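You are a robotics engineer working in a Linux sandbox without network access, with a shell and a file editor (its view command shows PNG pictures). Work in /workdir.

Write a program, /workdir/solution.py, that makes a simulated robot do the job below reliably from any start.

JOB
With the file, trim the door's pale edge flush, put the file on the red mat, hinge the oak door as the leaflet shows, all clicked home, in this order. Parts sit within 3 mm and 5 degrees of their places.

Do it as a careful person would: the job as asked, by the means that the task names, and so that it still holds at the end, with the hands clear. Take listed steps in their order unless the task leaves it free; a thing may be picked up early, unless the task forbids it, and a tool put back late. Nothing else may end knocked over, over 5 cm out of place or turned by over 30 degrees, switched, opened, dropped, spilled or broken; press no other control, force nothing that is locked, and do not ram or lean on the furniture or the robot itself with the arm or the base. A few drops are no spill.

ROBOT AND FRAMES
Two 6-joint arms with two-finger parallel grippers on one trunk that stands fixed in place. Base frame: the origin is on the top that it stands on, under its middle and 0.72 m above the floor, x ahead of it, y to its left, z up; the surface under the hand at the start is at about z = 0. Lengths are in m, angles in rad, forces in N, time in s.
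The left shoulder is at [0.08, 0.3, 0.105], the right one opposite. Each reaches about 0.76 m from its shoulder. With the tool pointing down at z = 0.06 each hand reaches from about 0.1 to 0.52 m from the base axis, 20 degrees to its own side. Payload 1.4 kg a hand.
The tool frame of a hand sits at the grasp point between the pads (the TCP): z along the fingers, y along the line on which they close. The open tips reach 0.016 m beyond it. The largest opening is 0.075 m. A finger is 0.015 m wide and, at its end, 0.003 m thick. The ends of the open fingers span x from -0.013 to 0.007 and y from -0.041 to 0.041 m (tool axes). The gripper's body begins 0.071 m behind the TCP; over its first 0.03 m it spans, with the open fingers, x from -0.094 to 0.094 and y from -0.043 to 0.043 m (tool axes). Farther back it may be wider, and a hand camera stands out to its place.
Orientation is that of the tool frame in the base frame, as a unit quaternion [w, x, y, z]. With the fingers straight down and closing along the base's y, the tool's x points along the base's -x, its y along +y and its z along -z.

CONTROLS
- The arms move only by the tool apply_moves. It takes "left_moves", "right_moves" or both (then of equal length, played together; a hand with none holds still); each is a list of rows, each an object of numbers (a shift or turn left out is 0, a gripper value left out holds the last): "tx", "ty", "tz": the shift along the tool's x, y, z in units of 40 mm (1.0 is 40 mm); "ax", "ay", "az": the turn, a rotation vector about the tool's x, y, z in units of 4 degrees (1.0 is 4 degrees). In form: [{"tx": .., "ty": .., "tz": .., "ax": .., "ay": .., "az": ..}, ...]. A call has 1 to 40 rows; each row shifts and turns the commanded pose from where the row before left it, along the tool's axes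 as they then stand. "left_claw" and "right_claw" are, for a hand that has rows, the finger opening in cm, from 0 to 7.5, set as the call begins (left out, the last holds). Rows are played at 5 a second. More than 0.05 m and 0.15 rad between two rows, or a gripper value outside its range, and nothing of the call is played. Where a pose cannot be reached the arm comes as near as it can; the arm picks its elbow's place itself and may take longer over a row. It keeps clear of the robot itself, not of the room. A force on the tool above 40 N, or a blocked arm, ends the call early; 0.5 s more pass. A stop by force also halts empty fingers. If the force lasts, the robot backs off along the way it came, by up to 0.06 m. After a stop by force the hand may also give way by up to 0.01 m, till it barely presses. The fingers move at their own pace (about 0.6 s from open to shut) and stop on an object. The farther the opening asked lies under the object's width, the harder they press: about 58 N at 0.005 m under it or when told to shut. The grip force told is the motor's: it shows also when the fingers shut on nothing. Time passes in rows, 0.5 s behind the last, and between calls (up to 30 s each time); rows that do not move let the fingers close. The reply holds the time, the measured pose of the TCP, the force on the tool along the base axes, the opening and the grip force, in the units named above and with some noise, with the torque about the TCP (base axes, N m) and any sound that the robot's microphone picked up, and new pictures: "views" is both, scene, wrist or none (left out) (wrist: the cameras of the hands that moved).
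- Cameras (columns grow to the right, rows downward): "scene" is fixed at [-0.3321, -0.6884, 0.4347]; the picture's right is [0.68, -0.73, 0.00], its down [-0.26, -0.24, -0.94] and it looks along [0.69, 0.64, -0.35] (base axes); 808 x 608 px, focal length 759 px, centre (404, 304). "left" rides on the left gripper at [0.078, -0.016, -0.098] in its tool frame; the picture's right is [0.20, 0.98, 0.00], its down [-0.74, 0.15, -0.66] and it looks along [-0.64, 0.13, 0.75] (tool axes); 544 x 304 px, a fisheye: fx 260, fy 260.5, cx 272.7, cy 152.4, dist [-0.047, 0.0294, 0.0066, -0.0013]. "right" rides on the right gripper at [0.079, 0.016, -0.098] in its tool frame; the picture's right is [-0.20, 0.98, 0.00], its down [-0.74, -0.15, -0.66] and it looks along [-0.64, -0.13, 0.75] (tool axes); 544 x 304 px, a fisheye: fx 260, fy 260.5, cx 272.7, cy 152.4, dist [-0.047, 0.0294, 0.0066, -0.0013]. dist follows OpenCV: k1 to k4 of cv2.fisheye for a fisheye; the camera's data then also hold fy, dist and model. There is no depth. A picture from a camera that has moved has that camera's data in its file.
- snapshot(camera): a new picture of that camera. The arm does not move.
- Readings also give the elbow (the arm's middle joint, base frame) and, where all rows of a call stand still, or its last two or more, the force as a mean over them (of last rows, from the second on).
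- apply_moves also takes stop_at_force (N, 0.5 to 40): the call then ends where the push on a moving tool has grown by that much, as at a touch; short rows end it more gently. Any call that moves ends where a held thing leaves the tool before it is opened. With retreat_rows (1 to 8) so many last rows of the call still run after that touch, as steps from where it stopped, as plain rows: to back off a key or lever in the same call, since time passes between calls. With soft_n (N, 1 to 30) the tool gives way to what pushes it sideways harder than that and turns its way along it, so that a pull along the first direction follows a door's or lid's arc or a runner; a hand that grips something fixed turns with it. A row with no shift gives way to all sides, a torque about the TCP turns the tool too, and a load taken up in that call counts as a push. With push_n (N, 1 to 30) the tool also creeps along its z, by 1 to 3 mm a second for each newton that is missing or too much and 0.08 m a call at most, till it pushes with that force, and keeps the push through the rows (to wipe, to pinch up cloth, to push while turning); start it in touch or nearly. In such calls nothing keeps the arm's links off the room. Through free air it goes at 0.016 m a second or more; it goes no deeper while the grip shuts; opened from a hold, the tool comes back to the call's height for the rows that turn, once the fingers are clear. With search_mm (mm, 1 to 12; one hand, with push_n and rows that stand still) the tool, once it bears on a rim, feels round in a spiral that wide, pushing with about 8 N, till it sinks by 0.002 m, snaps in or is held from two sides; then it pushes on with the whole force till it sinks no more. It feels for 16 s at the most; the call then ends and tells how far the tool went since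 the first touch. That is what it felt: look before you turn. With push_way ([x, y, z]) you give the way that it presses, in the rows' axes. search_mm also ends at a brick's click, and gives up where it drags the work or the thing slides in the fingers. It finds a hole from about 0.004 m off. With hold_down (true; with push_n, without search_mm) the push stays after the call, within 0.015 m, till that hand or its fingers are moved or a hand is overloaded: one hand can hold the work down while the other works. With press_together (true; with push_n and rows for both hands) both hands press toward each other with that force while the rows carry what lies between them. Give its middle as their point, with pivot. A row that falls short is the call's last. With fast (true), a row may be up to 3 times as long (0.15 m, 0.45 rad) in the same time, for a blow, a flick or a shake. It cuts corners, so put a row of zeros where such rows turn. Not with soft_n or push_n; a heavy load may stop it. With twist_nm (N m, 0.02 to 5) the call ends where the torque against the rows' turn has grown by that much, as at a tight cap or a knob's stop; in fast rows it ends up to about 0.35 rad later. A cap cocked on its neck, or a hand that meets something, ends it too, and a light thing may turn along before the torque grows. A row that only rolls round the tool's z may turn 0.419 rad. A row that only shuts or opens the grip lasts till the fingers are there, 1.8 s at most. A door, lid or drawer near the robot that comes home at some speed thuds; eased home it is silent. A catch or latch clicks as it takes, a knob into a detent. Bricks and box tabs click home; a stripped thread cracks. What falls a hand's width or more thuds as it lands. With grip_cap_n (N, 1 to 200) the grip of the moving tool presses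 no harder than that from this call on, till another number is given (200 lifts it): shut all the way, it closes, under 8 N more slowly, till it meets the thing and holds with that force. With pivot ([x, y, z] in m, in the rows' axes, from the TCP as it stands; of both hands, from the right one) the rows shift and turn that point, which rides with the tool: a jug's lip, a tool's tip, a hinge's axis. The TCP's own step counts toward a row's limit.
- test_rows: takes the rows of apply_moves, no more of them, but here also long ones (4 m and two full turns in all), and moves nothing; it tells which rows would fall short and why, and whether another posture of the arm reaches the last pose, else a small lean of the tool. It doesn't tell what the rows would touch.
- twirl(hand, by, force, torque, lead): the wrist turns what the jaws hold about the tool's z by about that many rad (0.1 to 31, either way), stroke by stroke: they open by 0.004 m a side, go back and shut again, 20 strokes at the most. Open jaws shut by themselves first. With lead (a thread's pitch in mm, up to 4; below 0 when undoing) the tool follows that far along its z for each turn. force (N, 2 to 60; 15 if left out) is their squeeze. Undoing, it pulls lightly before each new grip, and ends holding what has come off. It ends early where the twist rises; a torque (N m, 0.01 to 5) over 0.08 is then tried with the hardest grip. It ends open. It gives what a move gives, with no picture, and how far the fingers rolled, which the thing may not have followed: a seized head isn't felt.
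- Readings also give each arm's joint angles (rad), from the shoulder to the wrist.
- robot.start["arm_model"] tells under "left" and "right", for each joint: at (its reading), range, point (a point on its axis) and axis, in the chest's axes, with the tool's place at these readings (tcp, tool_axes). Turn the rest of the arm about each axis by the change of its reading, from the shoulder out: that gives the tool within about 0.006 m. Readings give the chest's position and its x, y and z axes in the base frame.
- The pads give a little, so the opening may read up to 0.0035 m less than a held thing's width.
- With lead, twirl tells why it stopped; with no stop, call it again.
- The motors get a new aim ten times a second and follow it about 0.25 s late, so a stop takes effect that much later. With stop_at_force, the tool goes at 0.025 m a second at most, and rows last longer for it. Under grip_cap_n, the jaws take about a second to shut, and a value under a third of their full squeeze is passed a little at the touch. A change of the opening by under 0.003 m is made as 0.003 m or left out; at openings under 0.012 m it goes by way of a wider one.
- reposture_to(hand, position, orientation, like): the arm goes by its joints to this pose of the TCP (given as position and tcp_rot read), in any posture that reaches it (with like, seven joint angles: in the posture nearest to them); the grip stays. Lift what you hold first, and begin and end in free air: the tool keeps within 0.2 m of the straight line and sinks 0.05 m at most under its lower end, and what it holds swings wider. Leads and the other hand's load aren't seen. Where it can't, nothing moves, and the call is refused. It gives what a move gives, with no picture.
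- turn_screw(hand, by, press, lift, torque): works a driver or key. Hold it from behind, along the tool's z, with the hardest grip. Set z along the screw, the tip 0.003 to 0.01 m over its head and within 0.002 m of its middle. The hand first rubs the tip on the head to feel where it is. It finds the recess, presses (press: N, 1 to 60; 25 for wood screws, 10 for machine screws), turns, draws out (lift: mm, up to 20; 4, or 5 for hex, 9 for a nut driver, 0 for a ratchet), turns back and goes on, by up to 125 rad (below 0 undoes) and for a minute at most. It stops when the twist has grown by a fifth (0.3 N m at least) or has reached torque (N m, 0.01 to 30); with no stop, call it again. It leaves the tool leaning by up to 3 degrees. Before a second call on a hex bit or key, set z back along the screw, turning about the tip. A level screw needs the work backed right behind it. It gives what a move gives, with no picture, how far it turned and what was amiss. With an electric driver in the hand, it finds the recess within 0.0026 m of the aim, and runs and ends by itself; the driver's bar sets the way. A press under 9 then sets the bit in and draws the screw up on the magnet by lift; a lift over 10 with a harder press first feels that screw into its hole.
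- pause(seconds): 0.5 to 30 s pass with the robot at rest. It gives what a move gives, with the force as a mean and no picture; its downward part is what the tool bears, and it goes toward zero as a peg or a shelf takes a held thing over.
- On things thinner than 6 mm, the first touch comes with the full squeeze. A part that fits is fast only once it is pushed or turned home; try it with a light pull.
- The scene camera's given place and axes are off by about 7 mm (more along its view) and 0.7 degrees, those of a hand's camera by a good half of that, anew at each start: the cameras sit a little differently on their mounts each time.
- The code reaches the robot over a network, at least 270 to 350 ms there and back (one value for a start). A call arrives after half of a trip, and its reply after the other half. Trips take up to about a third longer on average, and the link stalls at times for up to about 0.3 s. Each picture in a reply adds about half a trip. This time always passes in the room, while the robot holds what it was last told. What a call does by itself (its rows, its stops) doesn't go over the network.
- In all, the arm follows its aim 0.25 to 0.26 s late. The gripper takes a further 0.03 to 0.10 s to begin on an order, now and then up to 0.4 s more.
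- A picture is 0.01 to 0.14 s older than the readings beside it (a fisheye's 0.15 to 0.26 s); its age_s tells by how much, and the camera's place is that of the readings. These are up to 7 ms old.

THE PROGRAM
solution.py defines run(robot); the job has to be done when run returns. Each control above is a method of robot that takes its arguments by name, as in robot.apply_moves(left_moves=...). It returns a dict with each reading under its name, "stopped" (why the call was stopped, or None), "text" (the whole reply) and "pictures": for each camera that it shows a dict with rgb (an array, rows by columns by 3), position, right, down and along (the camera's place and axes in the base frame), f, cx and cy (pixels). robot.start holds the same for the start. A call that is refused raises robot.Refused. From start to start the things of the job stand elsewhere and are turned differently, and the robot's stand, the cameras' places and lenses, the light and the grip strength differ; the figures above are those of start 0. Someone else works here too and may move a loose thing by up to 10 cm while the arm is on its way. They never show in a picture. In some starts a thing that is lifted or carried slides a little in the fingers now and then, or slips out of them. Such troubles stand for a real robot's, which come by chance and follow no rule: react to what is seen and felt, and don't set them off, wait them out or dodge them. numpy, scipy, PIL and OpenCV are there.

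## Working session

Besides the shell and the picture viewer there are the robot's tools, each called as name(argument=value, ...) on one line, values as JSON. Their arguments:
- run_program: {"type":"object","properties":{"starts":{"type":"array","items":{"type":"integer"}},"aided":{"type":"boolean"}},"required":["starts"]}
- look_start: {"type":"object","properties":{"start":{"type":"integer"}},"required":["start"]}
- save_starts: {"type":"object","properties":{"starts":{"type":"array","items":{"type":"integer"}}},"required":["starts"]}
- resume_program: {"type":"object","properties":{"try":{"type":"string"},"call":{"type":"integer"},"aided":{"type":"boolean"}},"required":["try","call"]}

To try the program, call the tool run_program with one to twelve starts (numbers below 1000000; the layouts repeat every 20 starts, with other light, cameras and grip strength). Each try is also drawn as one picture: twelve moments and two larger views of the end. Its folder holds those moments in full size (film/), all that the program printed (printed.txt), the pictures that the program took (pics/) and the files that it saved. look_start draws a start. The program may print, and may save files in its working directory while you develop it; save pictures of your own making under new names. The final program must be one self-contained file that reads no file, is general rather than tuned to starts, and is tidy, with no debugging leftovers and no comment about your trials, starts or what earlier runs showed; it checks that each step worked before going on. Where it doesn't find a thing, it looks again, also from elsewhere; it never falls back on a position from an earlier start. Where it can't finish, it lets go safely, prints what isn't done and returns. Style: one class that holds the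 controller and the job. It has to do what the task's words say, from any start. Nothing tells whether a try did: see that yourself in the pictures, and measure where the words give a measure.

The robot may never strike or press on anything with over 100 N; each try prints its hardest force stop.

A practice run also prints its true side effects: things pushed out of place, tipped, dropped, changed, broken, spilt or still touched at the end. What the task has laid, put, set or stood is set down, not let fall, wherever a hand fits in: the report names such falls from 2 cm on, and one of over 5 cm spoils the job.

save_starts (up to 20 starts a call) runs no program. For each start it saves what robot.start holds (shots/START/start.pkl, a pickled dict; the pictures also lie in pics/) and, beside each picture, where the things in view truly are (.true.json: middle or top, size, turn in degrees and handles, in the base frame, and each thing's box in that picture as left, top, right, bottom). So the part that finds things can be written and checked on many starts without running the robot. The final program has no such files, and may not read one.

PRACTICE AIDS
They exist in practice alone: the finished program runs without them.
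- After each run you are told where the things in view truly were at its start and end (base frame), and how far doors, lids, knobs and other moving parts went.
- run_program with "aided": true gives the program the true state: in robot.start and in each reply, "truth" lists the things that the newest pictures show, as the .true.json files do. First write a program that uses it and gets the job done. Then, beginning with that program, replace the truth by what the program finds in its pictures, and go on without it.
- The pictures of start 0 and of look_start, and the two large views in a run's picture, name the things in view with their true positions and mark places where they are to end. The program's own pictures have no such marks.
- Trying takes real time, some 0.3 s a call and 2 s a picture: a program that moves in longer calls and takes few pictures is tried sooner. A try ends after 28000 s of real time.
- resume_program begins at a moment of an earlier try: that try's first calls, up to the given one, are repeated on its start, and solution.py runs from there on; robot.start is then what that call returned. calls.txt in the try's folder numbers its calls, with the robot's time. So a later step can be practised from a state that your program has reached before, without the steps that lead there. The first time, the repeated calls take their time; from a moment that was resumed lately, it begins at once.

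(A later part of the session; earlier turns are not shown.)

run_program(starts=[120,126,128,132,133,134,136,139,125,148,149,150], aided=true)

```text
start 120: the program ran to its end; ended at 2724 s after 608 calls; force stops 0; side effects: hd cover1 is still touched; picture: runs/029_start120/film.png
truly, at the start (base frame, m): file middle [0.319, -0.325, 0.028], turned 30.0 degrees; small oak door middle [0.269, -0.02, 0.041], turned -90.0 degrees; red mat top [0.319, -0.325, 0.021], turned -90.0 degrees; cup hinge middle [0.225, 0.215, 0.023], turned -90.0 degrees; cup hinge middle [0.225, 0.315, 0.023], turned -90.0 degrees; expanding pin middle [0.319, 0.19, 0.017], turned -90.0 degrees; expanding pin middle [0.319, 0.235, 0.017], turned -90.0 degrees; arm cover middle [0.394, 0.215, 0.019], turned -90.0 degrees; expanding pin middle [0.293, 0.443, 0.011], turned -4.0 degrees; expanding pin middle [0.233, 0.477, 0.006], turned 176.0 degrees; arm cover middle [0.394, 0.265, 0.019], turned -90.0 degrees; hinge leaflet middle [0.594, -0.245, 0.133], turned -90.0 degrees; press leaflet middle [0.594, 0.205, 0.133], turned -90.0 degrees; door job board middle [0.319, -0.02, 0.021], turned -90.0 degrees; rough pine batten middle [0.81, -0.382, 0.014], turned 90.0 degrees
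truly, at the end (base frame, m): file middle [0.319, -0.325, 0.028], turned 30.0 degrees; small oak door middle [0.268, -0.02, 0.041], turned -90.0 degrees; red mat top [0.319, -0.325, 0.021], turned -90.0 degrees; cup hinge middle [0.371, -0.105, 0.055], turned -90.0 degrees; cup hinge middle [0.372, 0.065, 0.056], turned -90.0 degrees; expanding pin middle [0.336, -0.081, 0.052], turned -120.0 degrees; expanding pin middle [0.336, -0.129, 0.053], turned -141.0 degrees; arm cover middle [0.386, -0.105, 0.072], turned -91.0 degrees; expanding pin middle [0.336, 0.089, 0.052], turned -8.0 degrees; expanding pin middle [0.336, 0.041, 0.053], turned 29.0 degrees; arm cover middle [0.382, -0.104, 0.086], turned -90.0 degrees; door job board middle [0.319, -0.02, 0.021], turned -90.0 degrees; hinge leaflet middle [0.594, -0.245, 0.133], turned -90.0 degrees; press leaflet middle [0.594, 0.205, 0.133], turned -90.0 degrees; white spirit bottle middle [0.76, -0.04, 0.122], turned 70.0 degrees; lid middle [0.76, -0.04, 0.236], turned 70.0 degrees
CAPPED
 end call 608 real 2610 wait 2308 cpu 266

start 126: the program ran to its end; ended at 447 s after 106 calls; force stops 0; side effects: none; picture: runs/029_start126/film.png
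truly, at the start (base frame, m): file middle [0.369, -0.275, 0.028], turned 30.0 degrees; small oak door middle [0.319, 0.03, 0.041], turned -90.0 degrees; red mat top [0.369, -0.275, 0.021], turned -90.0 degrees; cup hinge middle [0.275, 0.265, 0.023], turned -90.0 degrees; cup hinge middle [0.275, 0.365, 0.023], turned -90.0 degrees; expanding pin middle [0.369, 0.24, 0.017], turned -90.0 degrees; expanding pin middle [0.369, 0.285, 0.017], turned -90.0 degrees; arm cover middle [0.444, 0.265, 0.019], turned -90.0 degrees; expanding pin middle [0.369, 0.33, 0.017], turned -90.0 degrees; expanding pin middle [0.369, 0.375, 0.017], turned -90.0 degrees; arm cover middle [0.444, 0.315, 0.019], turned -90.0 degrees; press leaflet middle [0.644, 0.255, 0.133], turned -90.0 degrees; hinge leaflet middle [0.644, -0.195, 0.133], turned -90.0 degrees; door job board middle [0.369, 0.03, 0.021], turned -90.0 degrees
truly, at the end (base frame, m): file middle [0.369, -0.275, 0.028], turned 30.0 degrees; small oak door middle [0.319, 0.03, 0.041], turned -90.0 degrees; red mat top [0.369, -0.275, 0.021], turned -90.0 degrees; cup hinge middle [0.423, 0.115, 0.056], turned -90.0 degrees; cup hinge middle [0.423, -0.055, 0.056], turned -90.0 degrees; expanding pin middle [0.369, 0.24, 0.017], turned -90.0 degrees; expanding pin middle [0.369, 0.285, 0.017], turned -90.0 degrees; arm cover middle [0.444, 0.265, 0.019], turned -90.0 degrees; expanding pin middle [0.387, -0.079, 0.052], turned -160.0 degrees; expanding pin middle [0.369, 0.375, 0.017], turned -90.0 degrees; arm cover middle [0.444, 0.315, 0.019], turned -90.0 degrees; press leaflet middle [0.644, 0.255, 0.133], turned -90.0 degrees; door job board middle [0.369, 0.03, 0.021], turned -90.0 degrees

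 end call 106 real 511 wait 414 cpu 62

start 128: the program ran to its end; ended at 375 s after 84 calls; force stops 0; side effects: none; picture: runs/029_start128/film.png
truly, at the start (base frame, m): file middle [0.369, -0.375, 0.028], turned 30.0 degrees; small oak door middle [0.319, -0.07, 0.041], turned -90.0 degrees; red mat top [0.369, -0.375, 0.021], turned -90.0 degrees; cup hinge middle [0.275, 0.165, 0.023], turned -90.0 degrees; cup hinge middle [0.275, 0.265, 0.023], turned -90.0 degrees; expanding pin middle [0.369, 0.14, 0.017], turned -90.0 degrees; expanding pin middle [0.143, 0.086, 0.006], turned -105.0 degrees; arm cover middle [0.444, 0.165, 0.019], turned -90.0 degrees; expanding pin middle [0.303, 0.37, 0.011], turned 162.0 degrees; expanding pin middle [0.369, 0.275, 0.017], turned -90.0 degrees; arm cover middle [0.444, 0.215, 0.019], turned -90.0 degrees; hinge leaflet middle [0.644, -0.295, 0.133], turned -90.0 degrees; door job board middle [0.369, -0.07, 0.021], turned -90.0 degrees; press leaflet middle [0.644, 0.155, 0.133], turned -90.0 degrees
truly, at the end (base frame, m): file middle [0.369, -0.375, 0.028], turned 30.0 degrees; small oak door middle [0.318, -0.07, 0.041], turned -90.0 degrees; red mat top [0.369, -0.375, 0.021], turned -90.0 degrees; cup hinge middle [0.421, -0.155, 0.056], turned -90.0 degrees; cup hinge middle [0.422, 0.015, 0.055], turned -90.0 degrees; expanding pin middle [0.386, -0.179, 0.052], turned -129.0 degrees; expanding pin middle [0.143, 0.086, 0.006], turned -105.0 degrees; arm cover middle [0.444, 0.165, 0.019], turned -90.0 degrees; expanding pin middle [0.303, 0.37, 0.011], turned 162.0 degrees; expanding pin middle [0.369, 0.275, 0.017], turned -90.0 degrees; arm cover middle [0.444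, 0.215, 0.019], turned -90.0 degrees; press leaflet middle [0.644, 0.155, 0.133], turned -90.0 degrees; door job board middle [0.369, -0.07, 0.021], turned -90.0 degrees; hinge leaflet middle [0.644, -0.295, 0.133], turned -90.0 degrees

 end call 84 real 421 wait 346 cpu 46

start 132: the program ran to its end; ended at 636 s after 166 calls; force stops 0; side effects: none; picture: runs/029_start132/film.png
truly, at the start (base frame, m): file middle [0.369, -0.325, 0.028], turned 30.0 degrees; small oak door middle [0.319, -0.02, 0.041], turned -90.0 degrees; red mat top [0.369, -0.325, 0.021], turned -90.0 degrees; cup hinge middle [0.275, 0.215, 0.023], turned -90.0 degrees; cup hinge middle [0.36, 0.414, 0.02], turned 130.0 degrees; expanding pin middle [0.369, 0.19, 0.017], turned -90.0 degrees; expanding pin middle [0.241, 0.316, 0.017], turned 24.0 degrees; arm cover middle [0.444, 0.215, 0.019], turned -90.0 degrees; expanding pin middle [0.265, 0.42, 0.011], turned -96.0 degrees; expanding pin middle [0.369, 0.325, 0.017], turned -90.0 degrees; arm cover middle [0.444, 0.265, 0.019], turned -90.0 degrees; hinge leaflet middle [0.644, -0.245, 0.133], turned -90.0 degrees; press leaflet middle [0.644, 0.205, 0.133], turned -90.0 degrees; door job board middle [0.369, -0.02, 0.021], turned -90.0 degrees
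truly, at the end (base frame, m): file middle [0.369, -0.325, 0.028], turned 30.0 degrees; small oak door middle [0.318, -0.02, 0.041], turned -90.0 degrees; red mat top [0.369, -0.325, 0.021], turned -90.0 degrees; cup hinge middle [0.421, -0.105, 0.056], turned -90.0 degrees; cup hinge middle [0.422, 0.064, 0.055], turned -90.0 degrees; expanding pin middle [0.386, -0.081, 0.052], turned -116.0 degrees; expanding pin middle [0.386, 0.041, 0.052], turned -86.0 degrees; arm cover middle [0.436, 0.064, 0.073], turned -90.0 degrees; expanding pin middle [0.386, 0.089, 0.052], turned 139.0 degrees; expanding pin middle [0.386, -0.129, 0.052], turned -152.0 degrees; arm cover middle [0.435, -0.105, 0.073], turned -90.0 degrees; door job board middle [0.369, -0.02, 0.021], turned -90.0 degrees; press leaflet middle [0.644, 0.205, 0.133], turned -90.0 degrees; hinge leaflet middle [0.644, -0.245, 0.133], turned -90.0 degrees; white spirit bottle middle [0.81, -0.04, 0.122], turned 70.0 degrees; lid middle [0.81, -0.04, 0.236], turned 70.0 degrees
RESULT None
 end call 166 real 716 wait 634 cpu 57

start 133: the program ran to its end; ended at 848 s after 242 calls; force stops 0; side effects: none; picture: runs/029_start133/film.png
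truly, at the start (base frame, m): file middle [0.369, -0.325, 0.028], turned 30.0 degrees; small oak door middle [0.319, -0.02, 0.041], turned -90.0 degrees; red mat top [0.369, -0.325, 0.021], turned -90.0 degrees; cup hinge middle [0.275, 0.215, 0.023], turned -90.0 degrees; cup hinge middle [0.275, 0.315, 0.023], turned -90.0 degrees; expanding pin middle [0.191, 0.204, 0.017], turned 166.0 degrees; expanding pin middle [0.369, 0.235, 0.017], turned -90.0 degrees; arm cover middle [0.444, 0.215, 0.019], turned -90.0 degrees; expanding pin middle [0.371, 0.468, 0.006], turned -8.0 degrees; expanding pin middle [0.309, 0.42, 0.011], turned 6.0 degrees; arm cover middle [0.444, 0.265, 0.019], turned -90.0 degrees; hinge leaflet middle [0.644, -0.245, 0.133], turned -90.0 degrees; press leaflet middle [0.644, 0.205, 0.133], turned -90.0 degrees; door job board middle [0.369, -0.02, 0.021], turned -90.0 degrees
truly, at the end (base frame, m): file middle [0.369, -0.325, 0.028], turned 30.0 degrees; small oak door middle [0.319, -0.02, 0.041], turned -90.0 degrees; red mat top [0.369, -0.325, 0.021], turned -90.0 degrees; cup hinge middle [0.422, -0.105, 0.055], turned -90.0 degrees; cup hinge middle [0.423, 0.065, 0.055], turned -90.0 degrees; expanding pin middle [0.387, 0.089, 0.052], turned 161.0 degrees; expanding pin middle [0.387, -0.129, 0.052], turned -146.0 degrees; arm cover middle [0.436, -0.105, 0.073], turned -90.0 degrees; expanding pin middle [0.387, 0.041, 0.052], turned 127.0 degrees; expanding pin middle [0.387, -0.081, 0.052], turned -127.0 degrees; arm cover middle [0.437, 0.065, 0.073], turned -90.0 degrees; door job board middle [0.369, -0.02, 0.021], turned -90.0 degrees; press leaflet middle [0.644, 0.205, 0.133], turned -90.0 degrees; hinge leaflet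 middle [0.644, -0.245, 0.133], turned -90.0 degrees; white spirit bottle middle [0.81, -0.04, 0.122], turned 70.0 degrees; lid middle [0.81, -0.04, 0.236], turned 70.0 degrees
RESULT None
 end call 242 real 971 wait 856 cpu 80

start 134: the program ran to its end; ended at 3168 s after 640 calls; force stops 0; side effects: none; picture: runs/029_start134/film.png
truly, at the start (base frame, m): file middle [0.369, -0.375, 0.028], turned 30.0 degrees; small oak door middle [0.319, -0.07, 0.041], turned -90.0 degrees; red mat top [0.369, -0.375, 0.021], turned -90.0 degrees; cup hinge middle [0.275, 0.165, 0.023], turned -90.0 degrees; cup hinge middle [0.275, 0.265, 0.023], turned -90.0 degrees; expanding pin middle [0.369, 0.14, 0.017], turned -90.0 degrees; expanding pin middle [0.16, 0.112, 0.011], turned 82.0 degrees; arm cover middle [0.176, 0.185, 0.009], turned 6.0 degrees; expanding pin middle [0.408, 0.371, 0.006], turned -171.0 degrees; expanding pin middle [0.274, 0.369, 0.011], turned 45.0 degrees; arm cover middle [0.444, 0.215, 0.019], turned -90.0 degrees; hinge leaflet middle [0.644, -0.295, 0.133], turned -90.0 degrees; door job board middle [0.369, -0.07, 0.021], turned -90.0 degrees; press leaflet middle [0.644, 0.155, 0.133], turned -90.0 degrees
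truly, at the end (base frame, m): file middle [0.269, -0.313, 0.028], turned 30.0 degrees; small oak door middle [0.219, -0.007, 0.041], turned -90.0 degrees; red mat top [0.269, -0.313, 0.021], turned -90.0 degrees; cup hinge middle [0.319, -0.091, 0.064], turned -88.0 degrees; cup hinge middle [0.322, 0.078, 0.056], turned -90.0 degrees; expanding pin middle [0.286, -0.116, 0.055], turned -127.0 degrees; expanding pin middle [0.287, 0.054, 0.053], turned -5.0 degrees; arm cover middle [0.346, -0.086, 0.025], turned 31.0 degrees; expanding pin middle [0.287, 0.102, 0.052], turned 90.0 degrees; expanding pin middle [0.285, -0.068, 0.054], turned -102.0 degrees; arm cover middle [0.33, -0.091, 0.084], turned 92.0 degrees; door job board middle [0.269, -0.008, 0.021], turned -90.0 degrees; hinge leaflet middle [0.644, -0.295, 0.133], turned -90.0 degrees
CAPPED
 end call 640 real 2603 wait 2188 cpu 373

start 136: the program ran to its end; ended at 840 s after 169 calls; force stops 0; side effects: none; picture: runs/029_start136/film.png
truly, at the start (base frame, m): file middle [0.369, -0.275, 0.028], turned 30.0 degrees; small oak door middle [0.319, 0.03, 0.041], turned -90.0 degrees; red mat top [0.369, -0.275, 0.021], turned -90.0 degrees; cup hinge middle [0.275, 0.265, 0.023], turned -90.0 degrees; cup hinge middle [0.275, 0.365, 0.023], turned -90.0 degrees; expanding pin middle [0.369, 0.24, 0.017], turned -90.0 degrees; expanding pin middle [0.187, 0.407, 0.011], turned -59.0 degrees; arm cover middle [0.375, 0.48, 0.009], turned -91.0 degrees; expanding pin middle [0.369, 0.33, 0.017], turned -90.0 degrees; expanding pin middle [0.328, 0.463, 0.017], turned -35.0 degrees; arm cover middle [0.177, 0.333, 0.009], turned -158.0 degrees; hinge leaflet middle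 [0.644, -0.195, 0.133], turned -90.0 degrees; door job board middle [0.369, 0.03, 0.021], turned -90.0 degrees
truly, at the end (base frame, m): file middle [0.369, -0.275, 0.028], turned 30.0 degrees; small oak door middle [0.318, 0.03, 0.041], turned -90.0 degrees; red mat top [0.369, -0.275, 0.021], turned -90.0 degrees; cup hinge middle [0.422, -0.055, 0.056], turned -90.0 degrees; cup hinge middle [0.422, 0.115, 0.056], turned -91.0 degrees; expanding pin middle [0.386, -0.031, 0.052], turned -117.0 degrees; expanding pin middle [0.187, 0.407, 0.011], turned -59.0 degrees; arm cover middle [0.375, 0.48, 0.009], turned -91.0 degrees; expanding pin middle [0.386, -0.079, 0.052], turned -156.0 degrees; expanding pin middle [0.329, 0.516, 0.007], turned 0.0 degrees; arm cover middle [0.177, 0.333, 0.009], turned -158.0 degrees; door job board middle [0.369, 0.03, 0.021], turned -90.0 degrees; hinge leaflet middle [0.644, -0.195, 0.133], turned -90.0 degrees
RESULT not every pin is fitted, and the steps after that are left
 end call 169 real 948 wait 664 cpu 234

start 139: the program ran to its end; ended at 2345 s after 543 calls; force stops 0; side effects: none; picture: runs/029_start139/film.png
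truly, at the start (base frame, m): file middle [0.369, -0.375, 0.028], turned 30.0 degrees; small oak door middle [0.319, -0.07, 0.041], turned -90.0 degrees; red mat top [0.369, -0.375, 0.021], turned -90.0 degrees; cup hinge middle [0.275, 0.165, 0.023], turned -90.0 degrees; cup hinge middle [0.275, 0.265, 0.023], turned -90.0 degrees; expanding pin middle [0.369, 0.14, 0.017], turned -90.0 degrees; expanding pin middle [0.291, 0.369, 0.011], turned -46.0 degrees; arm cover middle [0.172, 0.123, 0.006], turned 159.0 degrees; expanding pin middle [0.183, 0.277, 0.011], turned 21.0 degrees; expanding pin middle [0.322, 0.422, 0.006], turned -169.0 degrees; arm cover middle [0.444, 0.215, 0.019], turned -90.0 degrees; hinge leaflet middle [0.644, -0.295, 0.133], turned -90.0 degrees; door job board middle [0.369, -0.07, 0.021], turned -90.0 degrees; press leaflet middle [0.644, 0.155, 0.133], turned -90.0 degrees
truly, at the end (base frame, m): file middle [0.369, -0.375, 0.028], turned 30.0 degrees; small oak door middle [0.319, -0.07, 0.041], turned -90.0 degrees; red mat top [0.369, -0.375, 0.021], turned -90.0 degrees; cup hinge middle [0.422, -0.155, 0.055], turned -90.0 degrees; cup hinge middle [0.422, 0.014, 0.056], turned -90.0 degrees; expanding pin middle [0.387, -0.179, 0.052], turned -127.0 degrees; expanding pin middle [0.387, -0.131, 0.052], turned -82.0 degrees; arm cover middle [0.455, -0.149, 0.027], turned 90.0 degrees; expanding pin middle [0.386, 0.039, 0.052], turned 81.0 degrees; expanding pin middle [0.387, -0.009, 0.052], turned -70.0 degrees; arm cover middle [0.437, -0.155, 0.073], turned 91.0 degrees; door job board middle [0.369, -0.07, 0.021], turned -90.0 degrees; hinge leaflet middle [0.644, -0.295, 0.133], turned -90.0 degrees
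RESULT not every cover is fitted, and the steps after that are left
 end call 543 real 2172 wait 1868 cpu 263

start 125: the program ran to its end; ended at 718 s after 192 calls; force stops 0; side effects: none; picture: runs/029_start125/film.png
truly, at the start (base frame, m): file middle [0.369, -0.225, 0.028], turned 30.0 degrees; small oak door middle [0.319, 0.08, 0.041], turned -90.0 degrees; red mat top [0.369, -0.225, 0.021], turned -90.0 degrees; cup hinge middle [0.275, 0.315, 0.023], turned -90.0 degrees; cup hinge middle [0.192, 0.442, 0.02], turned -135.0 degrees; expanding pin middle [0.369, 0.29, 0.017], turned -90.0 degrees; arm cover middle [0.444, 0.315, 0.019], turned -90.0 degrees; expanding pin middle [0.369, 0.38, 0.017], turned -90.0 degrees; expanding pin middle [0.29, 0.523, 0.011], turned 70.0 degrees; arm cover middle [0.444, 0.365, 0.019], turned -90.0 degrees; press leaflet middle [0.644, 0.305, 0.133], turned -90.0 degrees; door job board middle [0.369, 0.08, 0.021], turned -90.0 degrees; hinge leaflet middle [0.644, -0.145, 0.133], turned -90.0 degrees
truly, at the end (base frame, m): file middle [0.369, -0.225, 0.028], turned 30.0 degrees; small oak door middle [0.318, 0.081, 0.041], turned -90.0 degrees; red mat top [0.369, -0.225, 0.021], turned -90.0 degrees; cup hinge middle [0.422, 0.165, 0.055], turned -90.0 degrees; cup hinge middle [0.421, -0.004, 0.055], turned -90.0 degrees; expanding pin middle [0.386, 0.02, 0.052], turned -138.0 degrees; expanding pin middle [0.386, 0.189, 0.053], turned -103.0 degrees; arm cover middle [0.436, 0.166, 0.073], turned -90.0 degrees; expanding pin middle [0.387, 0.142, 0.052], turned -163.0 degrees; expanding pin middle [0.386, -0.028, 0.052], turned -76.0 degrees; arm cover middle [0.436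, -0.004, 0.073], turned -90.0 degrees; door job board middle [0.369, 0.08, 0.021], turned -90.0 degrees; press leaflet middle [0.644, 0.305, 0.133], turned -90.0 degrees; hinge leaflet middle [0.644, -0.145, 0.133], turned -90.0 degrees; white spirit bottle middle [0.81, 0.06, 0.122], turned 70.0 degrees; lid middle [0.81, 0.06, 0.236], turned 70.0 degrees
RESULT None
 end call 192 real 839 wait 709 cpu 83

start 148: the program ran to its end; ended at 503 s after 105 calls; force stops 0; side effects: none; picture: runs/029_start148/film.png
truly, at the start (base frame, m): file middle [0.369, -0.375, 0.028], turned 30.0 degrees; small oak door middle [0.319, -0.07, 0.041], turned -90.0 degrees; red mat top [0.369, -0.375, 0.021], turned -90.0 degrees; cup hinge middle [0.275, 0.165, 0.023], turned -90.0 degrees; cup hinge middle [0.275, 0.265, 0.023], turned -90.0 degrees; expanding pin middle [0.369, 0.14, 0.017], turned -90.0 degrees; expanding pin middle [0.143, 0.086, 0.006], turned -105.0 degrees; arm cover middle [0.444, 0.165, 0.019], turned -90.0 degrees; expanding pin middle [0.303, 0.37, 0.011], turned 162.0 degrees; expanding pin middle [0.369, 0.275, 0.017], turned -90.0 degrees; arm cover middle [0.444, 0.215, 0.019], turned -90.0 degrees; hinge leaflet middle [0.644, -0.295, 0.133], turned -90.0 degrees; door job board middle [0.369, -0.07, 0.021], turned -90.0 degrees; press leaflet middle [0.644, 0.155, 0.133], turned -90.0 degrees
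truly, at the end (base frame, m): file middle [0.373, -0.374, 0.028], turned 30.0 degrees; small oak door middle [0.319, -0.071, 0.041], turned -90.0 degrees; red mat top [0.369, -0.375, 0.021], turned -90.0 degrees; cup hinge middle [0.275, 0.165, 0.023], turned -90.0 degrees; cup hinge middle [0.275, 0.265, 0.023], turned -90.0 degrees; expanding pin middle [0.369, 0.14, 0.017], turned -90.0 degrees; expanding pin middle [0.143, 0.086, 0.006], turned -105.0 degrees; arm cover middle [0.444, 0.165, 0.019], turned -90.0 degrees; expanding pin middle [0.303, 0.37, 0.011], turned 162.0 degrees; expanding pin middle [0.369, 0.275, 0.017], turned -90.0 degrees; arm cover middle [0.444, 0.215, 0.019], turned -90.0 degrees; door job board middle [0.369, -0.07, 0.021], turned -90.0 degrees; hinge leaflet middle [0.644, -0.295, 0.133], turned -90.0 degrees
RESULT None
 end call 105 real 692 wait 672 cpu 15

start 149: the program ran to its end; ended at 1427 s after 383 calls; force stops 0; side effects: none; picture: runs/029_start149/film.png
truly, at the start (base frame, m): file middle [0.319, -0.325, 0.028], turned 30.0 degrees; small oak door middle [0.269, -0.02, 0.041], turned -90.0 degrees; red mat top [0.319, -0.325, 0.021], turned -90.0 degrees; cup hinge middle [0.225, 0.215, 0.023], turned -90.0 degrees; cup hinge middle [0.225, 0.315, 0.023], turned -90.0 degrees; expanding pin middle [0.319, 0.19, 0.017], turned -90.0 degrees; expanding pin middle [0.132, 0.203, 0.011], turned -113.0 degrees; arm cover middle [0.394, 0.215, 0.019], turned -90.0 degrees; expanding pin middle [0.319, 0.28, 0.017], turned -90.0 degrees; expanding pin middle [0.347, 0.42, 0.011], turned -37.0 degrees; arm cover middle [0.394, 0.265, 0.019], turned -90.0 degrees; hinge leaflet middle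 [0.594, -0.245, 0.133], turned -90.0 degrees; press leaflet middle [0.594, 0.205, 0.133], turned -90.0 degrees; door job board middle [0.319, -0.02, 0.021], turned -90.0 degrees; rough pine batten middle [0.81, -0.382, 0.014], turned 90.0 degrees; white spirit bottle middle [0.76, -0.04, 0.122], turned 70.0 degrees
truly, at the end (base frame, m): file middle [0.328, -0.322, 0.028], turned 29.0 degrees; small oak door middle [0.27, -0.02, 0.041], turned -90.0 degrees; red mat top [0.319, -0.325, 0.021], turned -90.0 degrees; cup hinge middle [0.225, 0.215, 0.023], turned -90.0 degrees; cup hinge middle [0.225, 0.315, 0.023], turned -90.0 degrees; expanding pin middle [0.132, 0.203, 0.011], turned -113.0 degrees; arm cover middle [0.394, 0.215, 0.019], turned -90.0 degrees; expanding pin middle [0.319, 0.28, 0.017], turned -90.0 degrees; arm cover middle [0.394, 0.265, 0.019], turned -90.0 degrees; door job board middle [0.319, -0.02, 0.021], turned -90.0 degrees; hinge leaflet middle [0.594, -0.245, 0.133], turned -90.0 degrees; press leaflet middle [0.594, 0.205, 0.133], turned -90.0 degrees
RESULT the edge is not flush all along
 end call 383 real 1485 wait 1417 cpu 62

start 150: the program ran to its end; ended at 358 s after 73 calls; force stops 0; side effects: none; picture: runs/029_start150/film.png
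truly, at the start (base frame, m): file middle [0.369, -0.175, 0.028], turned 30.0 degrees; small oak door middle [0.319, 0.13, 0.041], turned -90.0 degrees; red mat top [0.369, -0.175, 0.021], turned -90.0 degrees; cup hinge middle [0.275, 0.365, 0.023], turned -90.0 degrees; cup hinge middle [0.325, 0.555, 0.02], turned -159.0 degrees; expanding pin middle [0.184, 0.066, 0.011], turned 33.0 degrees; expanding pin middle [0.369, 0.385, 0.017], turned -90.0 degrees; arm cover middle [0.18, 0.38, 0.011], turned -89.0 degrees; expanding pin middle [0.178, 0.348, 0.006], turned 83.0 degrees; expanding pin middle [0.257, 0.476, 0.017], turned 138.0 degrees; arm cover middle [0.178, 0.441, 0.011], turned 84.0 degrees; hinge leaflet middle [0.644, -0.095, 0.133], turned -90.0 degrees; door job board middle [0.369, 0.13, 0.021], turned -90.0 degrees
truly, at the end (base frame, m): file middle [0.372, -0.173, 0.028], turned 30.0 degrees; small oak door middle [0.319, 0.13, 0.041], turned -90.0 degrees; red mat top [0.369, -0.175, 0.021], turned -90.0 degrees; cup hinge middle [0.275, 0.365, 0.023], turned -90.0 degrees; cup hinge middle [0.324, 0.558, 0.019], turned -160.0 degrees; expanding pin middle [0.184, 0.066, 0.011], turned 33.0 degrees; expanding pin middle [0.369, 0.385, 0.017], turned -90.0 degrees; arm cover middle [0.179, 0.38, 0.011], turned -90.0 degrees; expanding pin middle [0.178, 0.348, 0.006], turned 83.0 degrees; expanding pin middle [0.257, 0.476, 0.017], turned 138.0 degrees; arm cover middle [0.177, 0.44, 0.01], turned 85.0 degrees; door job board middle [0.369, 0.13, 0.021], turned -90.0 degrees; press leaflet middle [0.644, 0.355, 0.133], turned -90.0 degrees; hinge leaflet middle [0.644, -0.095, 0.133], turned -90.0 degrees
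RESULT None
 end call 73 real 465 wait 447 cpu 13
```

```bash
cd /workdir/runs; tail -n 14 029_start126/trace.txt; tail -n 6 029_start128/trace.txt; echo; cat 029_start132/trace.txt | cut -c1-170 | tail -n 48
```

```text
    off = length(twist_between(middle, tried @ pose(shape.middle)) / scale)
                 ~~~~~~~~~~~~~^^^^^^^^^^^^^^^^^^^^^^^^^^^^^^^^^^^^
  File "/workdir/dev/job.py", line 133, in twist_between
    return np.concatenate([second[..., :3, 3] - first[..., :3, 3], turn_vector(rotation)], -1)
                                                                   ~~~~~~~~~~~^^^^^^^^^^
  File "/workdir/dev/job.py", line 89, in turn_vector
    return Rotation.from_matrix(matrix.reshape(-1, 3, 3)).as_rotvec().reshape(matrix.shape[:-1])
           ~~~~~~~~~~~~~~~~~~~~^^^^^^^^^^^^^^^^^^^^^^^^^^
  File "scipy/spatial/transform/_rotation.pyx", line 1143, in scipy.spatial.transform._rotation.Rotation.from_matrix
ValueError: Non-positive determinant (left-handed or null coordinate frame) in rotation matrix 0: [[0. 0. 0.]
 [0. 0. 0.]
 [0. 0. 1.]].

end call 106 real 511 wait 414 cpu 62
  File "scipy/spatial/transform/_rotation.pyx", line 1143, in scipy.spatial.transform._rotation.Rotation.from_matrix
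ValueError: Non-positive determinant (left-handed or null coordinate frame) in rotation matrix 0: [[0. 0. 0.]
 [0. 0. 0.]
 [0. 0. 1.]].

end call 84 real 421 wait 346 cpu 46

85 v53   shake drift [0.1, 0.3, 1.7] seen [-0.1, 0.1, 2.0, 0.0, -0.1, -0.1] agree 0.93 err [0.6, 0.1, 0.6] t2 y-91.0
88 PLAN pin [0, 344, 18] t0 h-104 c 1.5 left g13/0.4 y1 p28 s-0 -> [18, -109, 53] t0 h-60 y-60 p28 s0 final
89 v54 hover pin [0, 345, 18] t0 h1 share 0.32 err [-0.3, -0.4, -0.4] t0 y-90.0 moved [-0.5, 0.6, 0.0, 0.0, 0.0, 0.0]
92  shut miss [0.0, -0.5, -0.2, 0.0, -0.1, -0.0] w 0.0111
94    yaw -0.085 0.0 0.239
96 v56   shake drift [0.0, -1.5, -1.3] seen [-1.1, 1.1, -3.9, 0.2, 0.3, -0.1] agree 0.85 err [-1.1, 1.1, -0.3] t1 y-152.0
97 v57   shake drift [-1.0, 0.9, -1.8] seen [-1.0, 0.9, -1.9, 0.2, 0.3, -0.1] agree 0.87 err [-1.0, 0.9, -0.2] t1 y-152.0
98 !!  heard: snap
98    push 18 [1.7, -1.5, -1.8] F [0.7, -1.4, 18.1]
101 PLAN pin [0, 210, 17] t0 h-153 c 1.1 left g13/0.4 y-18 p20 s-0 -> [18, -61, 53] t0 h-45 y-45 p20 s0 final
102 v58 hover pin [0, 210, 17] t0 h-18 share 0.38 err [0.4, -0.3, -0.9] t0 y-90.0 moved [0.6, 0.1, 0.0, 0.0, 0.0, 0.0]
104  shut miss [-0.1, 0.1, 0.3, 0.1, -0.2, 0.1] w 0.0112
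108 v60   shake drift [1.5, -1.4, -4.5] seen [0.0, -0.7, -5.3, 0.2, 0.3, -0.2] agree 0.92 err [0.0, -0.6, 0.3] t2 y-116.0
109 v61   shake drift [0.3, -0.1, -0.4] seen [-0.1, -0.4, -1.9, -0.1, -0.3, -0.2] agree 0.91 err [0.9, -0.4, -1.6] t1 y-116.0
110 !!  heard: snap
110    push 18 [1.2, -1.0, -2.8] F [-0.2, 0.3, 16.1]
113 PLAN pin [-128, 335, 17] t0 h-56 c 1.0 left g13/0.4 y49 p12 s-0 -> [18, 61, 53] t0 h-60 y-60 p12 s0 final
114 v62 hover pin [-128, 335, 17] t0 h49 share 0.55 err [0.2, -0.5, -0.7] t0 y24.0 moved [0.1, 0.4, 0.0, 0.0, 0.0, 0.0]
116  shut miss [-0.6, 0.2, -0.3, -0.2, 0.1, -0.2] w 0.0113
119    yaw 0.085 1.0 0.234
121 v65   shake drift [0.4, -0.9, -2.5] seen [-0.7, 0.1, -4.3, 0.1, 0.5, 0.1] agree 0.88 err [-0.3, -0.0, -0.7] t0 y-86.0
122 v66   shake drift [-0.3, 0.0, -2.1] seen [-0.3, 0.0, -1.8, -0.0, 0.2, -0.0] agree 0.90 err [-0.3, 0.0, -0.5] t0 y-86.0
123 !!  heard: snap
123    push 18 [2.0, -0.9, -3.0] F [0.3, -0.4, 17.6]
126 PLAN pin [-103, 439, 11] t0 h-25 c 1.6 left g13/0.0 y95 p8 s-0 -> [18, 109, 53] t0 h-30 y-30 p8 s0 final
127 v67 hover pin [-103, 439, 11] t0 h95 share 0.45 err [0.7, -0.7, -1.0] t0 y-96.0 moved [-0.2, 0.4, 0.0, 0.0, 0.0, 0.0]
129  shut miss [-0.5, 0.4, 0.1, -0.2, 0.2, -0.0] w 0.0114
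133 v69   shake drift [1.0, -0.4, 0.6] seen [0.8, 0.8, -0.6, 0.1, 0.1, -0.0] agree 0.98 err [-0.2, -0.2, -1.0] t1 y139.0
135 v70   shake drift [0.4, 0.3, -4.1] seen [-0.3, -0.2, -4.2, 0.2, 0.5, -0.0] agree 0.96 err [0.1, 0.1, -0.6] t1 y139.0
136 v71   shake drift [-1.0, 0.0, -2.2] seen [-0.9, 0.1, -2.1, 0.2, 0.5, -0.0] agree 0.95 err [0.1, 0.1, -0.8] t1 y139.0
137 !!  heard: snap
137    push 18 [0.7, -1.5, -3.6] F [0.5, 0.2, 15.8]
140 PLAN cover [75, 285, 19] t0 h-180 c 2.5 left g16/0.5 y0 p40 s0 -> [67, -85, 72] t0 h0 y-0 p40 s0 final
141 v72 hover cover [75, 285, 19] t0 h-0 share 0.47 err [-0.0, -0.3, 0.2] t0 y-90.0 moved [0.2, -0.2, 0.0, 0.0, -0.0, -0.5]
144  shut miss [0.4, -0.4, -0.0, 0.1, -0.2, -0.0] w 0.0157
148 v74   shake drift [1.6, -1.1, -1.0] seen [-0.1, -0.1, -5.4, 0.2, 0.4, -0.2] agree 0.89 err [-0.4, -0.1, -0.7] t0 y-90.0
149 v75   shake drift [0.1, -0.6, 0.1] seen [-0.3, -0.6, -0.0, -0.1, 0.2, -0.2] agree 0.87 err [0.4, -0.6, -0.7] t0 y-90.0
150 !!  heard: snap
150    push 18 [2.3, 0.1, 2.4] F [1.0, 0.0, 19.3]
153 PLAN cover [75, 235, 18] t0 h1 c 1.1 left g16/0.0 y1 p12 s0 -> [67, 85, 72] t0 h0 y-0 p12 s0 final
154 v76 hover cover [75, 235, 18] t0 h-0 share 0.50 err [0.3, 0.1, -0.2] t0 y-90.0 moved [0.4, -0.2, 0.0, -0.0, -0.0, -0.6]
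157  shut miss [-0.2, -0.7, -0.4, -0.2, 0.0, -0.1] w 0.0159
161 v78   shake drift [1.2, -0.6, -3.4] seen [0.2, -0.1, -4.6, 0.3, 0.3, 0.2] agree 0.93 err [0.9, -0.1, 0.1] t1 y-90.0
162 v79   shake drift [0.7, -0.9, -0.2] seen [0.9, -0.9, -0.1, -0.2, -0.1, -0.1] agree 0.91 err [0.6, 0.1, 0.1] t0 y-90.0
163 !!  heard: snap
163    push 18 [1.2, -1.0, 1.1] F [1.0, -1.0, 18.0]
RESULT None
end call 166 real 716 wait 634 cpu 57
```

```bash
cd /workdir/runs; grep -n "cover" 029_start120/trace.txt | head -5; awk '/PLAN cover/{f=1} f' 029_start120/trace.txt | cut -c1-170 | head -70
```

```text
8:36 v30 examine cover [74, 285, 19] t0 h0 share 0.52 err [-0.7, -0.2, 0.6] t0 y-90.0
9:38 v32 examine cover [74, 235, 19] t0 h0 share 0.52 err [-0.8, 0.1, 0.9] t0 y-90.0
105:266 PLAN cover [74, 235, 19] t0 h0 c 1.8 left g16/0.0 y0 p28 s0 -> [67, -85, 72] t0 h0 y-0 p28 s0 final
106:267 v127 hover cover [74, 235, 19] t0 h-0 share 0.47 err [-0.6, -0.3, 0.9] t0 y-90.0 moved [0.2, -0.4, 0.0, -0.0, -0.0, -0.5]
121:299 v134 examine cover [68, -86, 70] t7 h-1 share 0.36 err [0.3, -0.9, -0.7] t5 y-91.0
266 PLAN cover [74, 235, 19] t0 h0 c 1.8 left g16/0.0 y0 p28 s0 -> [67, -85, 72] t0 h0 y-0 p28 s0 final
267 v127 hover cover [74, 235, 19] t0 h-0 share 0.47 err [-0.6, -0.3, 0.9] t0 y-90.0 moved [0.2, -0.4, 0.0, -0.0, -0.0, -0.5]
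272  shut miss [0.9, -0.5, 0.7, -0.1, -0.4, -0.0] w 0.0157
276 !!  heard: snap
276 v129   shake drift [0.7, -1.9, -3.4] seen [-0.8, -1.3, -5.1, -0.1, 0.4, -0.0] agree 0.92 err [-0.1, -1.3, 0.6] t0 y-90.0
277 v130   shake drift [-0.7, -1.5, -0.1] seen [-0.7, -1.5, -0.1, -0.2, 0.3, -0.1] agree 0.89 err [-0.0, -1.5, 0.5] t0 y-90.0
278    push 18 [0.8, -1.2, 2.5] F [0.4, 0.4, 16.5]
279    push 22 [1.1, -1.5, 2.4] F [1.4, -0.4, 20.4]
280    push 26 [1.4, -2.5, 2.5] F [1.4, 0.7, 24.5]
281 v131   shake drift [-1.5, -2.1, -2.6] seen [-0.5, -1.4, -2.8, -0.5, 0.3, -0.1] agree 0.90 err [-0.8, -1.4, 0.2] t1 y-90.0
282    push 18 [1.7, -0.9, 2.3] F [1.3, -0.9, 18.2]
283    push 22 [2.0, -1.3, 1.9] F [0.4, 0.5, 20.7]
284    push 26 [2.8, -1.9, 2.5] F [1.8, 0.1, 25.3]
293    push 18 [-0.1, 1.4, -0.5] F [0.5, -0.3, 16.0]
294    push 22 [0.8, 1.8, -0.3] F [0.7, 0.6, 19.4]
295    push 26 [9.3, 2.6, -7.3] F [1.8, 1.4, 20.2]
299 v134 examine cover [68, -86, 70] t7 h-1 share 0.36 err [0.3, -0.9, -0.7] t5 y-91.0
302    look v137 agree 0.53 twist [0.9, -0.1, -0.7]
304 v139 examine cover [-106, -358, 33] t100 h26 share 0.16 err [-173.9, -273.1, -38.5] t5 y-91.0
306 v141 examine cover [-19, -295, 26] t41 h-149 share 0.09 err [-87.4, -210.0, -44.7] t5 y-91.0
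309 v143 examine cover [73, 283, 22] t29 h180 share 0.29 err [-1.7, -1.3, 3.4] t0 y-90.0
311 v145 examine cover [102, 100, 26] t41 h1 share 0.03 err [26.6, -185.7, 7.9] t0 y-90.0
314 v147 examine cover [9, -279, 25] t41 h-149 share 0.04 err [-59.2, -193.8, -45.1] t5 y-91.0
316 v149 examine cover [42, -255, 28] t64 h29 share 0.06 err [-25.9, -170.9, -42.5] t5 y-91.0
326    look v156 agree 0.58 twist [-0.3, -0.1, -0.5]
327 v157 examine cover [23, -25, 57] t90 h90 share -0.01 err [-44.5, 60.3, -13.9] t5 y-91.0
329 v159 examine cover [-186, 179, 17] t41 h89 share 0.09 err [-260.2, -106.4, -1.4] t0 y-90.0
331 v161 examine cover [-97, 437, 25] t90 h-0 share 0.08 err [-171.7, 151.7, 6.1] t0 y-90.0
332    look v162 agree 0.49 twist [0.3, 0.7, 0.9]
333 v163 examine cover [-106, 118, 57] t0 h88 share -0.02 err [-180.8, -166.9, 38.3] t0 y-90.0
335 v165 examine cover [70, -63, 24] t180 h88 share 0.04 err [2.1, 21.5, -48.0] t5 y-91.0
343    look v171 agree 0.59 twist [0.0, 0.2, -0.2]
346    look v173 agree 0.57 twist [0.4, -0.1, -0.2]
346 v173 examine cover [38, -136, 56] t180 h-88 share 0.00 err [-30.4, -51.4, -16.0] t5 y-91.0
348 v175 examine cover [38, -168, 49] t41 h-2 share -0.04 err [-30.4, -83.2, -21.5] t5 y-91.0
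350 v177 examine cover [101, 80, 35] t147 h3 share -0.02 err [32.9, 164.8, -36.0] t5 y-91.0
353 v179 examine cover [-77, 436, 26] t90 h0 share 0.13 err [-152.1, 150.6, 7.0] t0 y-90.0
355 v181 examine cover [-129, 436, 27] t90 h-0 share 0.09 err [-204.4, 149.9, 7.6] t0 y-90.0
357 v183 examine cover [71, 62, 24] t180 h-178 share 0.01 err [2.6, 146.7, -47.2] t5 y-91.0
359 v185 examine cover [-119, 236, 27] t89 h-7 share 0.03 err [-193.8, -50.0, 8.3] t0 y-90.0
362    look v188 agree 0.55 twist [0.1, 0.1, 0.1]
371    look v194 agree 0.49 twist [-0.5, 0.3, 0.3]
376 v198 examine cover [-148, -386, 35] t154 h26 share 0.15 err [-216.1, -300.9, -36.7] t5 y-91.0
378 v200 examine cover [-92, -357, 32] t90 h-155 share 0.20 err [-160.5, -271.9, -39.3] t5 y-91.0
380 v202 examine cover [-110, -367, 26] t16 h-152 share 0.17 err [-178.3, -282.0, -44.4] t5 y-91.0
382 v204 examine cover [-20, -296, 26] t41 h-150 share 0.09 err [-87.7, -210.7, -44.9] t5 y-91.0
384 v206 examine cover [-157, -99, 54] t41 h-89 share 0.17 err [-225.0, -13.7, -16.9] t5 y-91.0
387 v208 examine cover [-156, 131, 53] t41 h-91 share 0.15 err [-231.8, -154.5, 34.6] t0 y-90.0
390 v210 examine cover [38, -136, 56] t180 h90 share 0.05 err [-29.9, -51.4, -15.3] t5 y-91.0
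392 v212 examine cover [92, -229, 29] t180 h31 share 0.06 err [24.2, -143.7, -42.8] t5 y-91.0
394 v214 examine cover [101, -221, 28] t41 h29 share 0.04 err [33.4, -135.9, -43.0] t5 y-91.0
402    look v219 agree 0.54 twist [-0.0, 0.1, -0.1]
405    look v221 agree 0.57 twist [0.5, 0.2, -0.5]
405 v221 examine cover [25, -150, 42] t138 h47 share -0.04 err [-42.8, -64.3, -29.0] t5 y-91.0
408    look v223 agree 0.05 twist [-0.1, -0.0, -0.1]
409    look v224 agree 0.00 twist [0.0, 0.0, 0.0]
411    look v225 agree 0.35 twist [-0.1, -0.1, 0.0]
417    look v230 agree 0.55 twist [-0.3, -0.2, 0.7]
422 v234 examine cover [-93, -357, 31] t103 h-153 share 0.19 err [-161.0, -271.1, -39.9] t5 y-91.0
424 v236 examine cover [-114, -367, 33] t163 h27 share 0.17 err [-181.9, -282.3, -38.8] t5 y-91.0
426 v238 examine cover [-134, -380, 30] t90 h-149 share 0.17 err [-202.1, -294.7, -40.6] t5 y-91.0
428 v240 examine cover [55, -248, 29] t61 h30 share 0.07 err [-13.2, -163.3, -41.5] t5 y-91.0
430 v242 examine cover [-7, -289, 26] t41 h-150 share 0.06 err [-75.1, -203.3, -45.0] t5 y-91.0
432 v244 examine cover [92, -226, 27] t41 h31 share 0.04 err [24.0, -140.9, -43.1] t5 y-91.0
434 v246 examine cover [37, -258, 29] t61 h30 share 0.07 err [-30.4, -173.5, -41.7] t5 y-91.0
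434 PLAN cover [74, 285, 19] t0 h0 c 1.9 left g16/0.5 y0 p32 s0 -> [67, -85, 72] t0 h0 y-0 p32 s0 final
436 v247 hover cover [75, 284, 19] t0 h-0 share 0.49 err [-0.4, -0.6, 0.6] t0 y-90.0 moved [0.3, -0.4, 0.0, 0.0, 0.0, -0.5]
439  shut miss [0.3, -0.2, -0.2, 0.2, 0.1, 0.4] w 0.0157
443 v249   shake drift [0.1, -1.6, 8.2] seen [-1.1, -0.6, 6.4, -1.0, -0.4, -0.2] agree 0.90 err [1.6, -1.6, 0.1] t1 y-90.0
445 v250   shake drift [0.8, -3.1, 6.5] seen [1.6, -2.4, 6.3, -0.8, -0.5, -0.0] agree 0.90 err [1.2, -1.4, -0.0] t1 y-90.0
```

```bash
cd /workdir/runs; grep -v "examine cover\|   look v" 029_start134/trace.txt | cut -c1-160 | grep -v "push 18\|shut miss\|hover" | sed -n 12,120p
```

```text
58 v41  in hand [-0.1, 0.3, -0.1] share 0.16 agree 0.86 [26, -86, 69] t0 h-0 err [-0.4, 0.1, -0.6] t3 y-90.0
60 v42  in hand [0.0, -0.1, -0.0] share 0.16 agree 0.86 [27, -85, 53] t1 h0 err [0.2, 0.2, -0.0] t2 y-90.0
60 v42   shake drift [0.8, 0.7, -6.4] seen [-0.7, 0.1, -8.2, -0.5, 0.8, 0.0] agree 0.86 err [0.2, 0.2, -0.0] t2 y-90.0
61 v43  in hand [0.3, -1.8, 4.5] share 0.18 agree 0.87 [27, -85, 52] t4 h0 err [0.4, 0.9, -0.8] t0 y-90.0
61 v43   shake drift [0.6, -0.2, -0.3] seen [-0.7, -0.1, 1.6, -0.1, 4.3, 0.0] agree 0.87 err [0.4, 0.9, -0.8] t0 y-90.0
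64 PLAN hinge [-119, 334, 18] t0 h0 c 2.4 left g15/0.0 y0 p8 s0 -> [28, 85, 50] t0 h0 y-0 p8 s0 final
71 v45  in hand [0.6, -0.7, 2.0] share 0.20 agree 0.79 [26, 86, 67] t3 h0 err [-0.6, -0.3, 0.4] t1 y-90.0
73 v46  in hand [-0.3, -0.1, -0.9] share 0.21 agree 0.86 [28, 85, 52] t1 h-0 err [1.2, -0.4, 0.4] t1 y-90.0
73 v46   shake drift [0.1, -0.0, -7.7] seen [0.5, -0.3, -9.3, 0.8, -0.5, -0.1] agree 0.86 err [1.2, -0.4, 0.4] t1 y-90.0
74 v47  in hand [-0.1, 0.0, 0.0] share 0.21 agree 0.87 [28, 84, 51] t0 h-0 err [1.3, -0.7, 0.5] t1 y-90.0
74 v47   shake drift [-0.4, -2.1, 0.5] seen [0.6, -0.7, 0.9, -0.1, -0.1, -0.2] agree 0.87 err [1.3, -0.7, 0.5] t1 y-90.0
77 PLAN pin [0, 210, 17] t0 h-155 c 1.2 right g13/0.4 y55 p20 s0 -> [18, -109, 53] t0 h15 y15 p20 s0 final
86    yaw -0.085 0.0 0.107
88 v50   shake drift [2.5, 1.0, -2.1] seen [0.2, 0.2, -4.2, 0.1, -0.1, 0.0] agree 0.86 err [1.2, 0.2, -1.6] t0 y-129.0
89 v51   shake drift [0.3, 0.1, -2.2] seen [0.2, 0.2, -2.2, 0.1, -0.2, 0.1] agree 0.79 err [1.2, 0.2, -0.7] t0 y-129.0
90 !!  heard: snap
93 PLAN pin [-94, 439, 10] t0 h-14 c 2.7 left g13/0.4 y91 p28 s-0 -> [18, -61, 53] t0 h-60 y-60 p28 s0 final
103 v54   shake drift [1.3, -2.3, -3.3] seen [0.4, -0.8, -5.9, 0.3, 0.2, -0.2] agree 0.86 err [1.4, -0.8, -2.3] t0 y-106.0
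104 v55   shake drift [0.4, -1.1, -1.8] seen [0.5, -0.7, -1.7, -0.2, -0.1, -0.1] agree 0.86 err [1.5, -0.7, -2.1] t0 y-106.0
105 !!  heard: snap
108 PLAN pin [39, 442, 6] t90 h98 c 5.9 left g13/0.0 y98 p-2 s-0 -> [-45, 385, 24] t90 h45 y90 p-2 s-0 stage
123 v59 examine pin [-47, 387, 25] t90 h90 share 0.39 err [0.4, -0.9, 0.5] t91 y-179.0
123 PLAN pin [-47, 387, 25] t90 h90 c 3.1 left g13/0.4 y90 p-46 s-0 -> [18, 61, 53] t0 h15 y15 p44 s0 final
130 !! stopped in row 17 (left hand): the held thing left the tool; the commanded pose is now the measured one
138 v65 examine pin [29, 252, 25] t90 h-153 share 0.36 err [-0.3, 0.3, -0.0] t91 y113.0
138 PLAN pin [-209, 182, 10] t180 h-5 c 11.3 left g13/0.4 y-50 p0 s0 -> [-125, 285, 27] t180 h-180 y0 p-0 s-0 stage
152 v69 examine pin [-124, 285, 28] t180 h148 share 0.21 err [0.1, -0.1, 0.1] t180 y131.0
152 PLAN pin [-124, 285, 28] t180 h148 c 8.3 left g13/0.4 y-137 p-44 s-0 -> [-90, -90, 57] t90 h-120 y-75 p46 s-0 stage
168 v73 examine pin [-94, -91, 56] t90 h-75 share 0.48 err [0.4, 0.6, -0.7] t91 y-166.0
168 PLAN pin [-94, -91, 56] t90 h-75 c 2.9 right g13/0.4 y-75 p-46 s-0 -> [18, 61, 53] t0 h45 y45 p44 s0 final
176    yaw 0.085 0.0 0.138
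178 v76   shake drift [4.2, 4.0, 1.2] seen [1.1, 1.5, -3.5, -0.0, 0.3, 0.2] agree 0.95 err [1.1, 1.5, -0.9] t1 y-5.0
179 v77   shake drift [1.3, 1.1, -1.2] seen [1.3, 1.3, -0.8, 0.0, 0.1, 0.2] agree 0.95 err [1.3, 1.3, -0.7] t1 y-5.0
180 !! stopped in row 7 (right hand): the arm was blocked; the commanded pose is now the measured one
181 v78   shake drift [0.0, 0.7, -11.3] seen [0.5, 0.8, -11.2, -0.6, 0.5, 0.2] agree 0.99 err [1.4, 1.8, -0.7] t2 y-5.0
182 !! stopped in row 7 (right hand): the arm was blocked (hand on something outside); the commanded pose is now the measured one
190 !!  heard: snap
192 PLAN pin [29, 252, 25] t90 h-153 c 5.5 left g13/0.0 y27 p2 s-0 -> [-45, 385, 24] t90 h45 y90 p2 s-0 stage
208 v83 examine pin [-46, 384, 26] t90 h92 share 0.35 err [0.1, -0.7, 1.6] t91 y180.0
208 PLAN pin [-46, 384, 26] t90 h92 c 2.9 left g13/0.4 y92 p-46 s-0 -> [18, 109, 53] t0 h-45 y-45 p44 s0 final
216 v86   shake drift [1.7, -3.1, 0.9] seen [-0.2, -0.0, -3.7, 0.2, 0.0, -0.1] agree 0.82 err [-0.2, 1.0, -0.1] t2 y90.0
217 v87   shake drift [-0.0, -0.2, -0.1] seen [-0.2, 0.0, -0.2, 0.1, 0.1, 0.0] agree 0.75 err [-0.2, 1.0, -0.3] t2 y90.0
218 !! stopped in row 7 (left hand): the arm was blocked; the commanded pose is now the measured one heard: snap
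221 PLAN cover [-200, 255, 4] t41 h86 c 3.6 left g37/0.9 y-4 p3 s0 -> [67, -85, 72] t0 h0 y-90 p44 s0 final
232 v91   shake drift [-2.1, 0.1, -0.8] seen [-3.5, 1.7, -4.8, 0.6, 1.0, 0.1] agree 0.70 err [-0.8, 2.6, -9.1] t130 y89.0
233 v92   shake drift [-4.2, 0.4, 0.2] seen [-3.6, 0.9, 0.1, -0.1, 0.7, -0.1] agree 0.71 err [-0.9, 1.9, -9.1] t131 y89.0
235 !! stopped in row 5 (left hand): the arm was blocked; the commanded pose is now the measured one
236 v93   shake drift [-10.8, 21.9, -35.7] seen [-10.8, 22.2, -37.1, 7.4, 3.9, 1.4] agree 0.72 err [-1.1, 3.1, -8.4] t123 y85.0
237 !! stopped in row 9 (left hand): the arm was blocked; the commanded pose is now the measured one
247    push 22 [-0.7, -0.9, -8.8] F [0.1, 0.2, 17.2]
248    push 26 [-0.1, -0.7, -8.4] F [1.5, -0.2, 21.2]
382 !!  right hand out of reach, approached as far as the arm can: row 31 (row 31: the arm would meet the robot's body; short by 0.016 m and 0.0 rad)
418 PLAN cover [74, 285, 19] t0 h0 c 2.9 left g16/0.0 y0 p8 s0 -> [-90, 90, 56] t0 h-90 y-90 p8 s0 stage
434 PLAN cover [-90, 92, 57] t0 h-90 c 0.5 right g16/0.0 y90 p12 s-0 -> [67, -85, 72] t0 h0 y-0 p12 s0 final
445 v235   shake drift [1.2, 0.3, -4.2] seen [0.2, -0.5, -5.4, -0.4, 0.5, -0.3] agree 0.83 err [-0.1, 0.5, 0.3] t2 y90.0
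446 v236   shake drift [0.8, -0.5, -0.4] seen [0.9, -0.7, -0.3, -0.2, -0.1, -0.2] agree 0.83 err [-0.4, 0.3, 0.0] t1 y90.0
447 !!  heard: snap
474 !! stopped in row 10 (left hand): the arm was blocked (forearm on something outside); the commanded pose is now the measured one
475 !! stopped in row 11 (left hand): the arm was blocked (forearm on something outside); the commanded pose is now the measured one
562 PLAN cover [86, -82, 26] t180 h-45 c inf left g16/0.0 y135 p0 s-0 -> [86, -82, 26] t180 h-45 y135 p0 s-0 stage
617 PLAN cover [84, -84, 24] t0 h-47 c 3.6 right g37/0.4 y43 p-0 s-0 -> [-90, 0, 56] t0 h120 y30 p0 s0 stage
CAPPED
end call 640 real 2603 wait 2188 cpu 373
```

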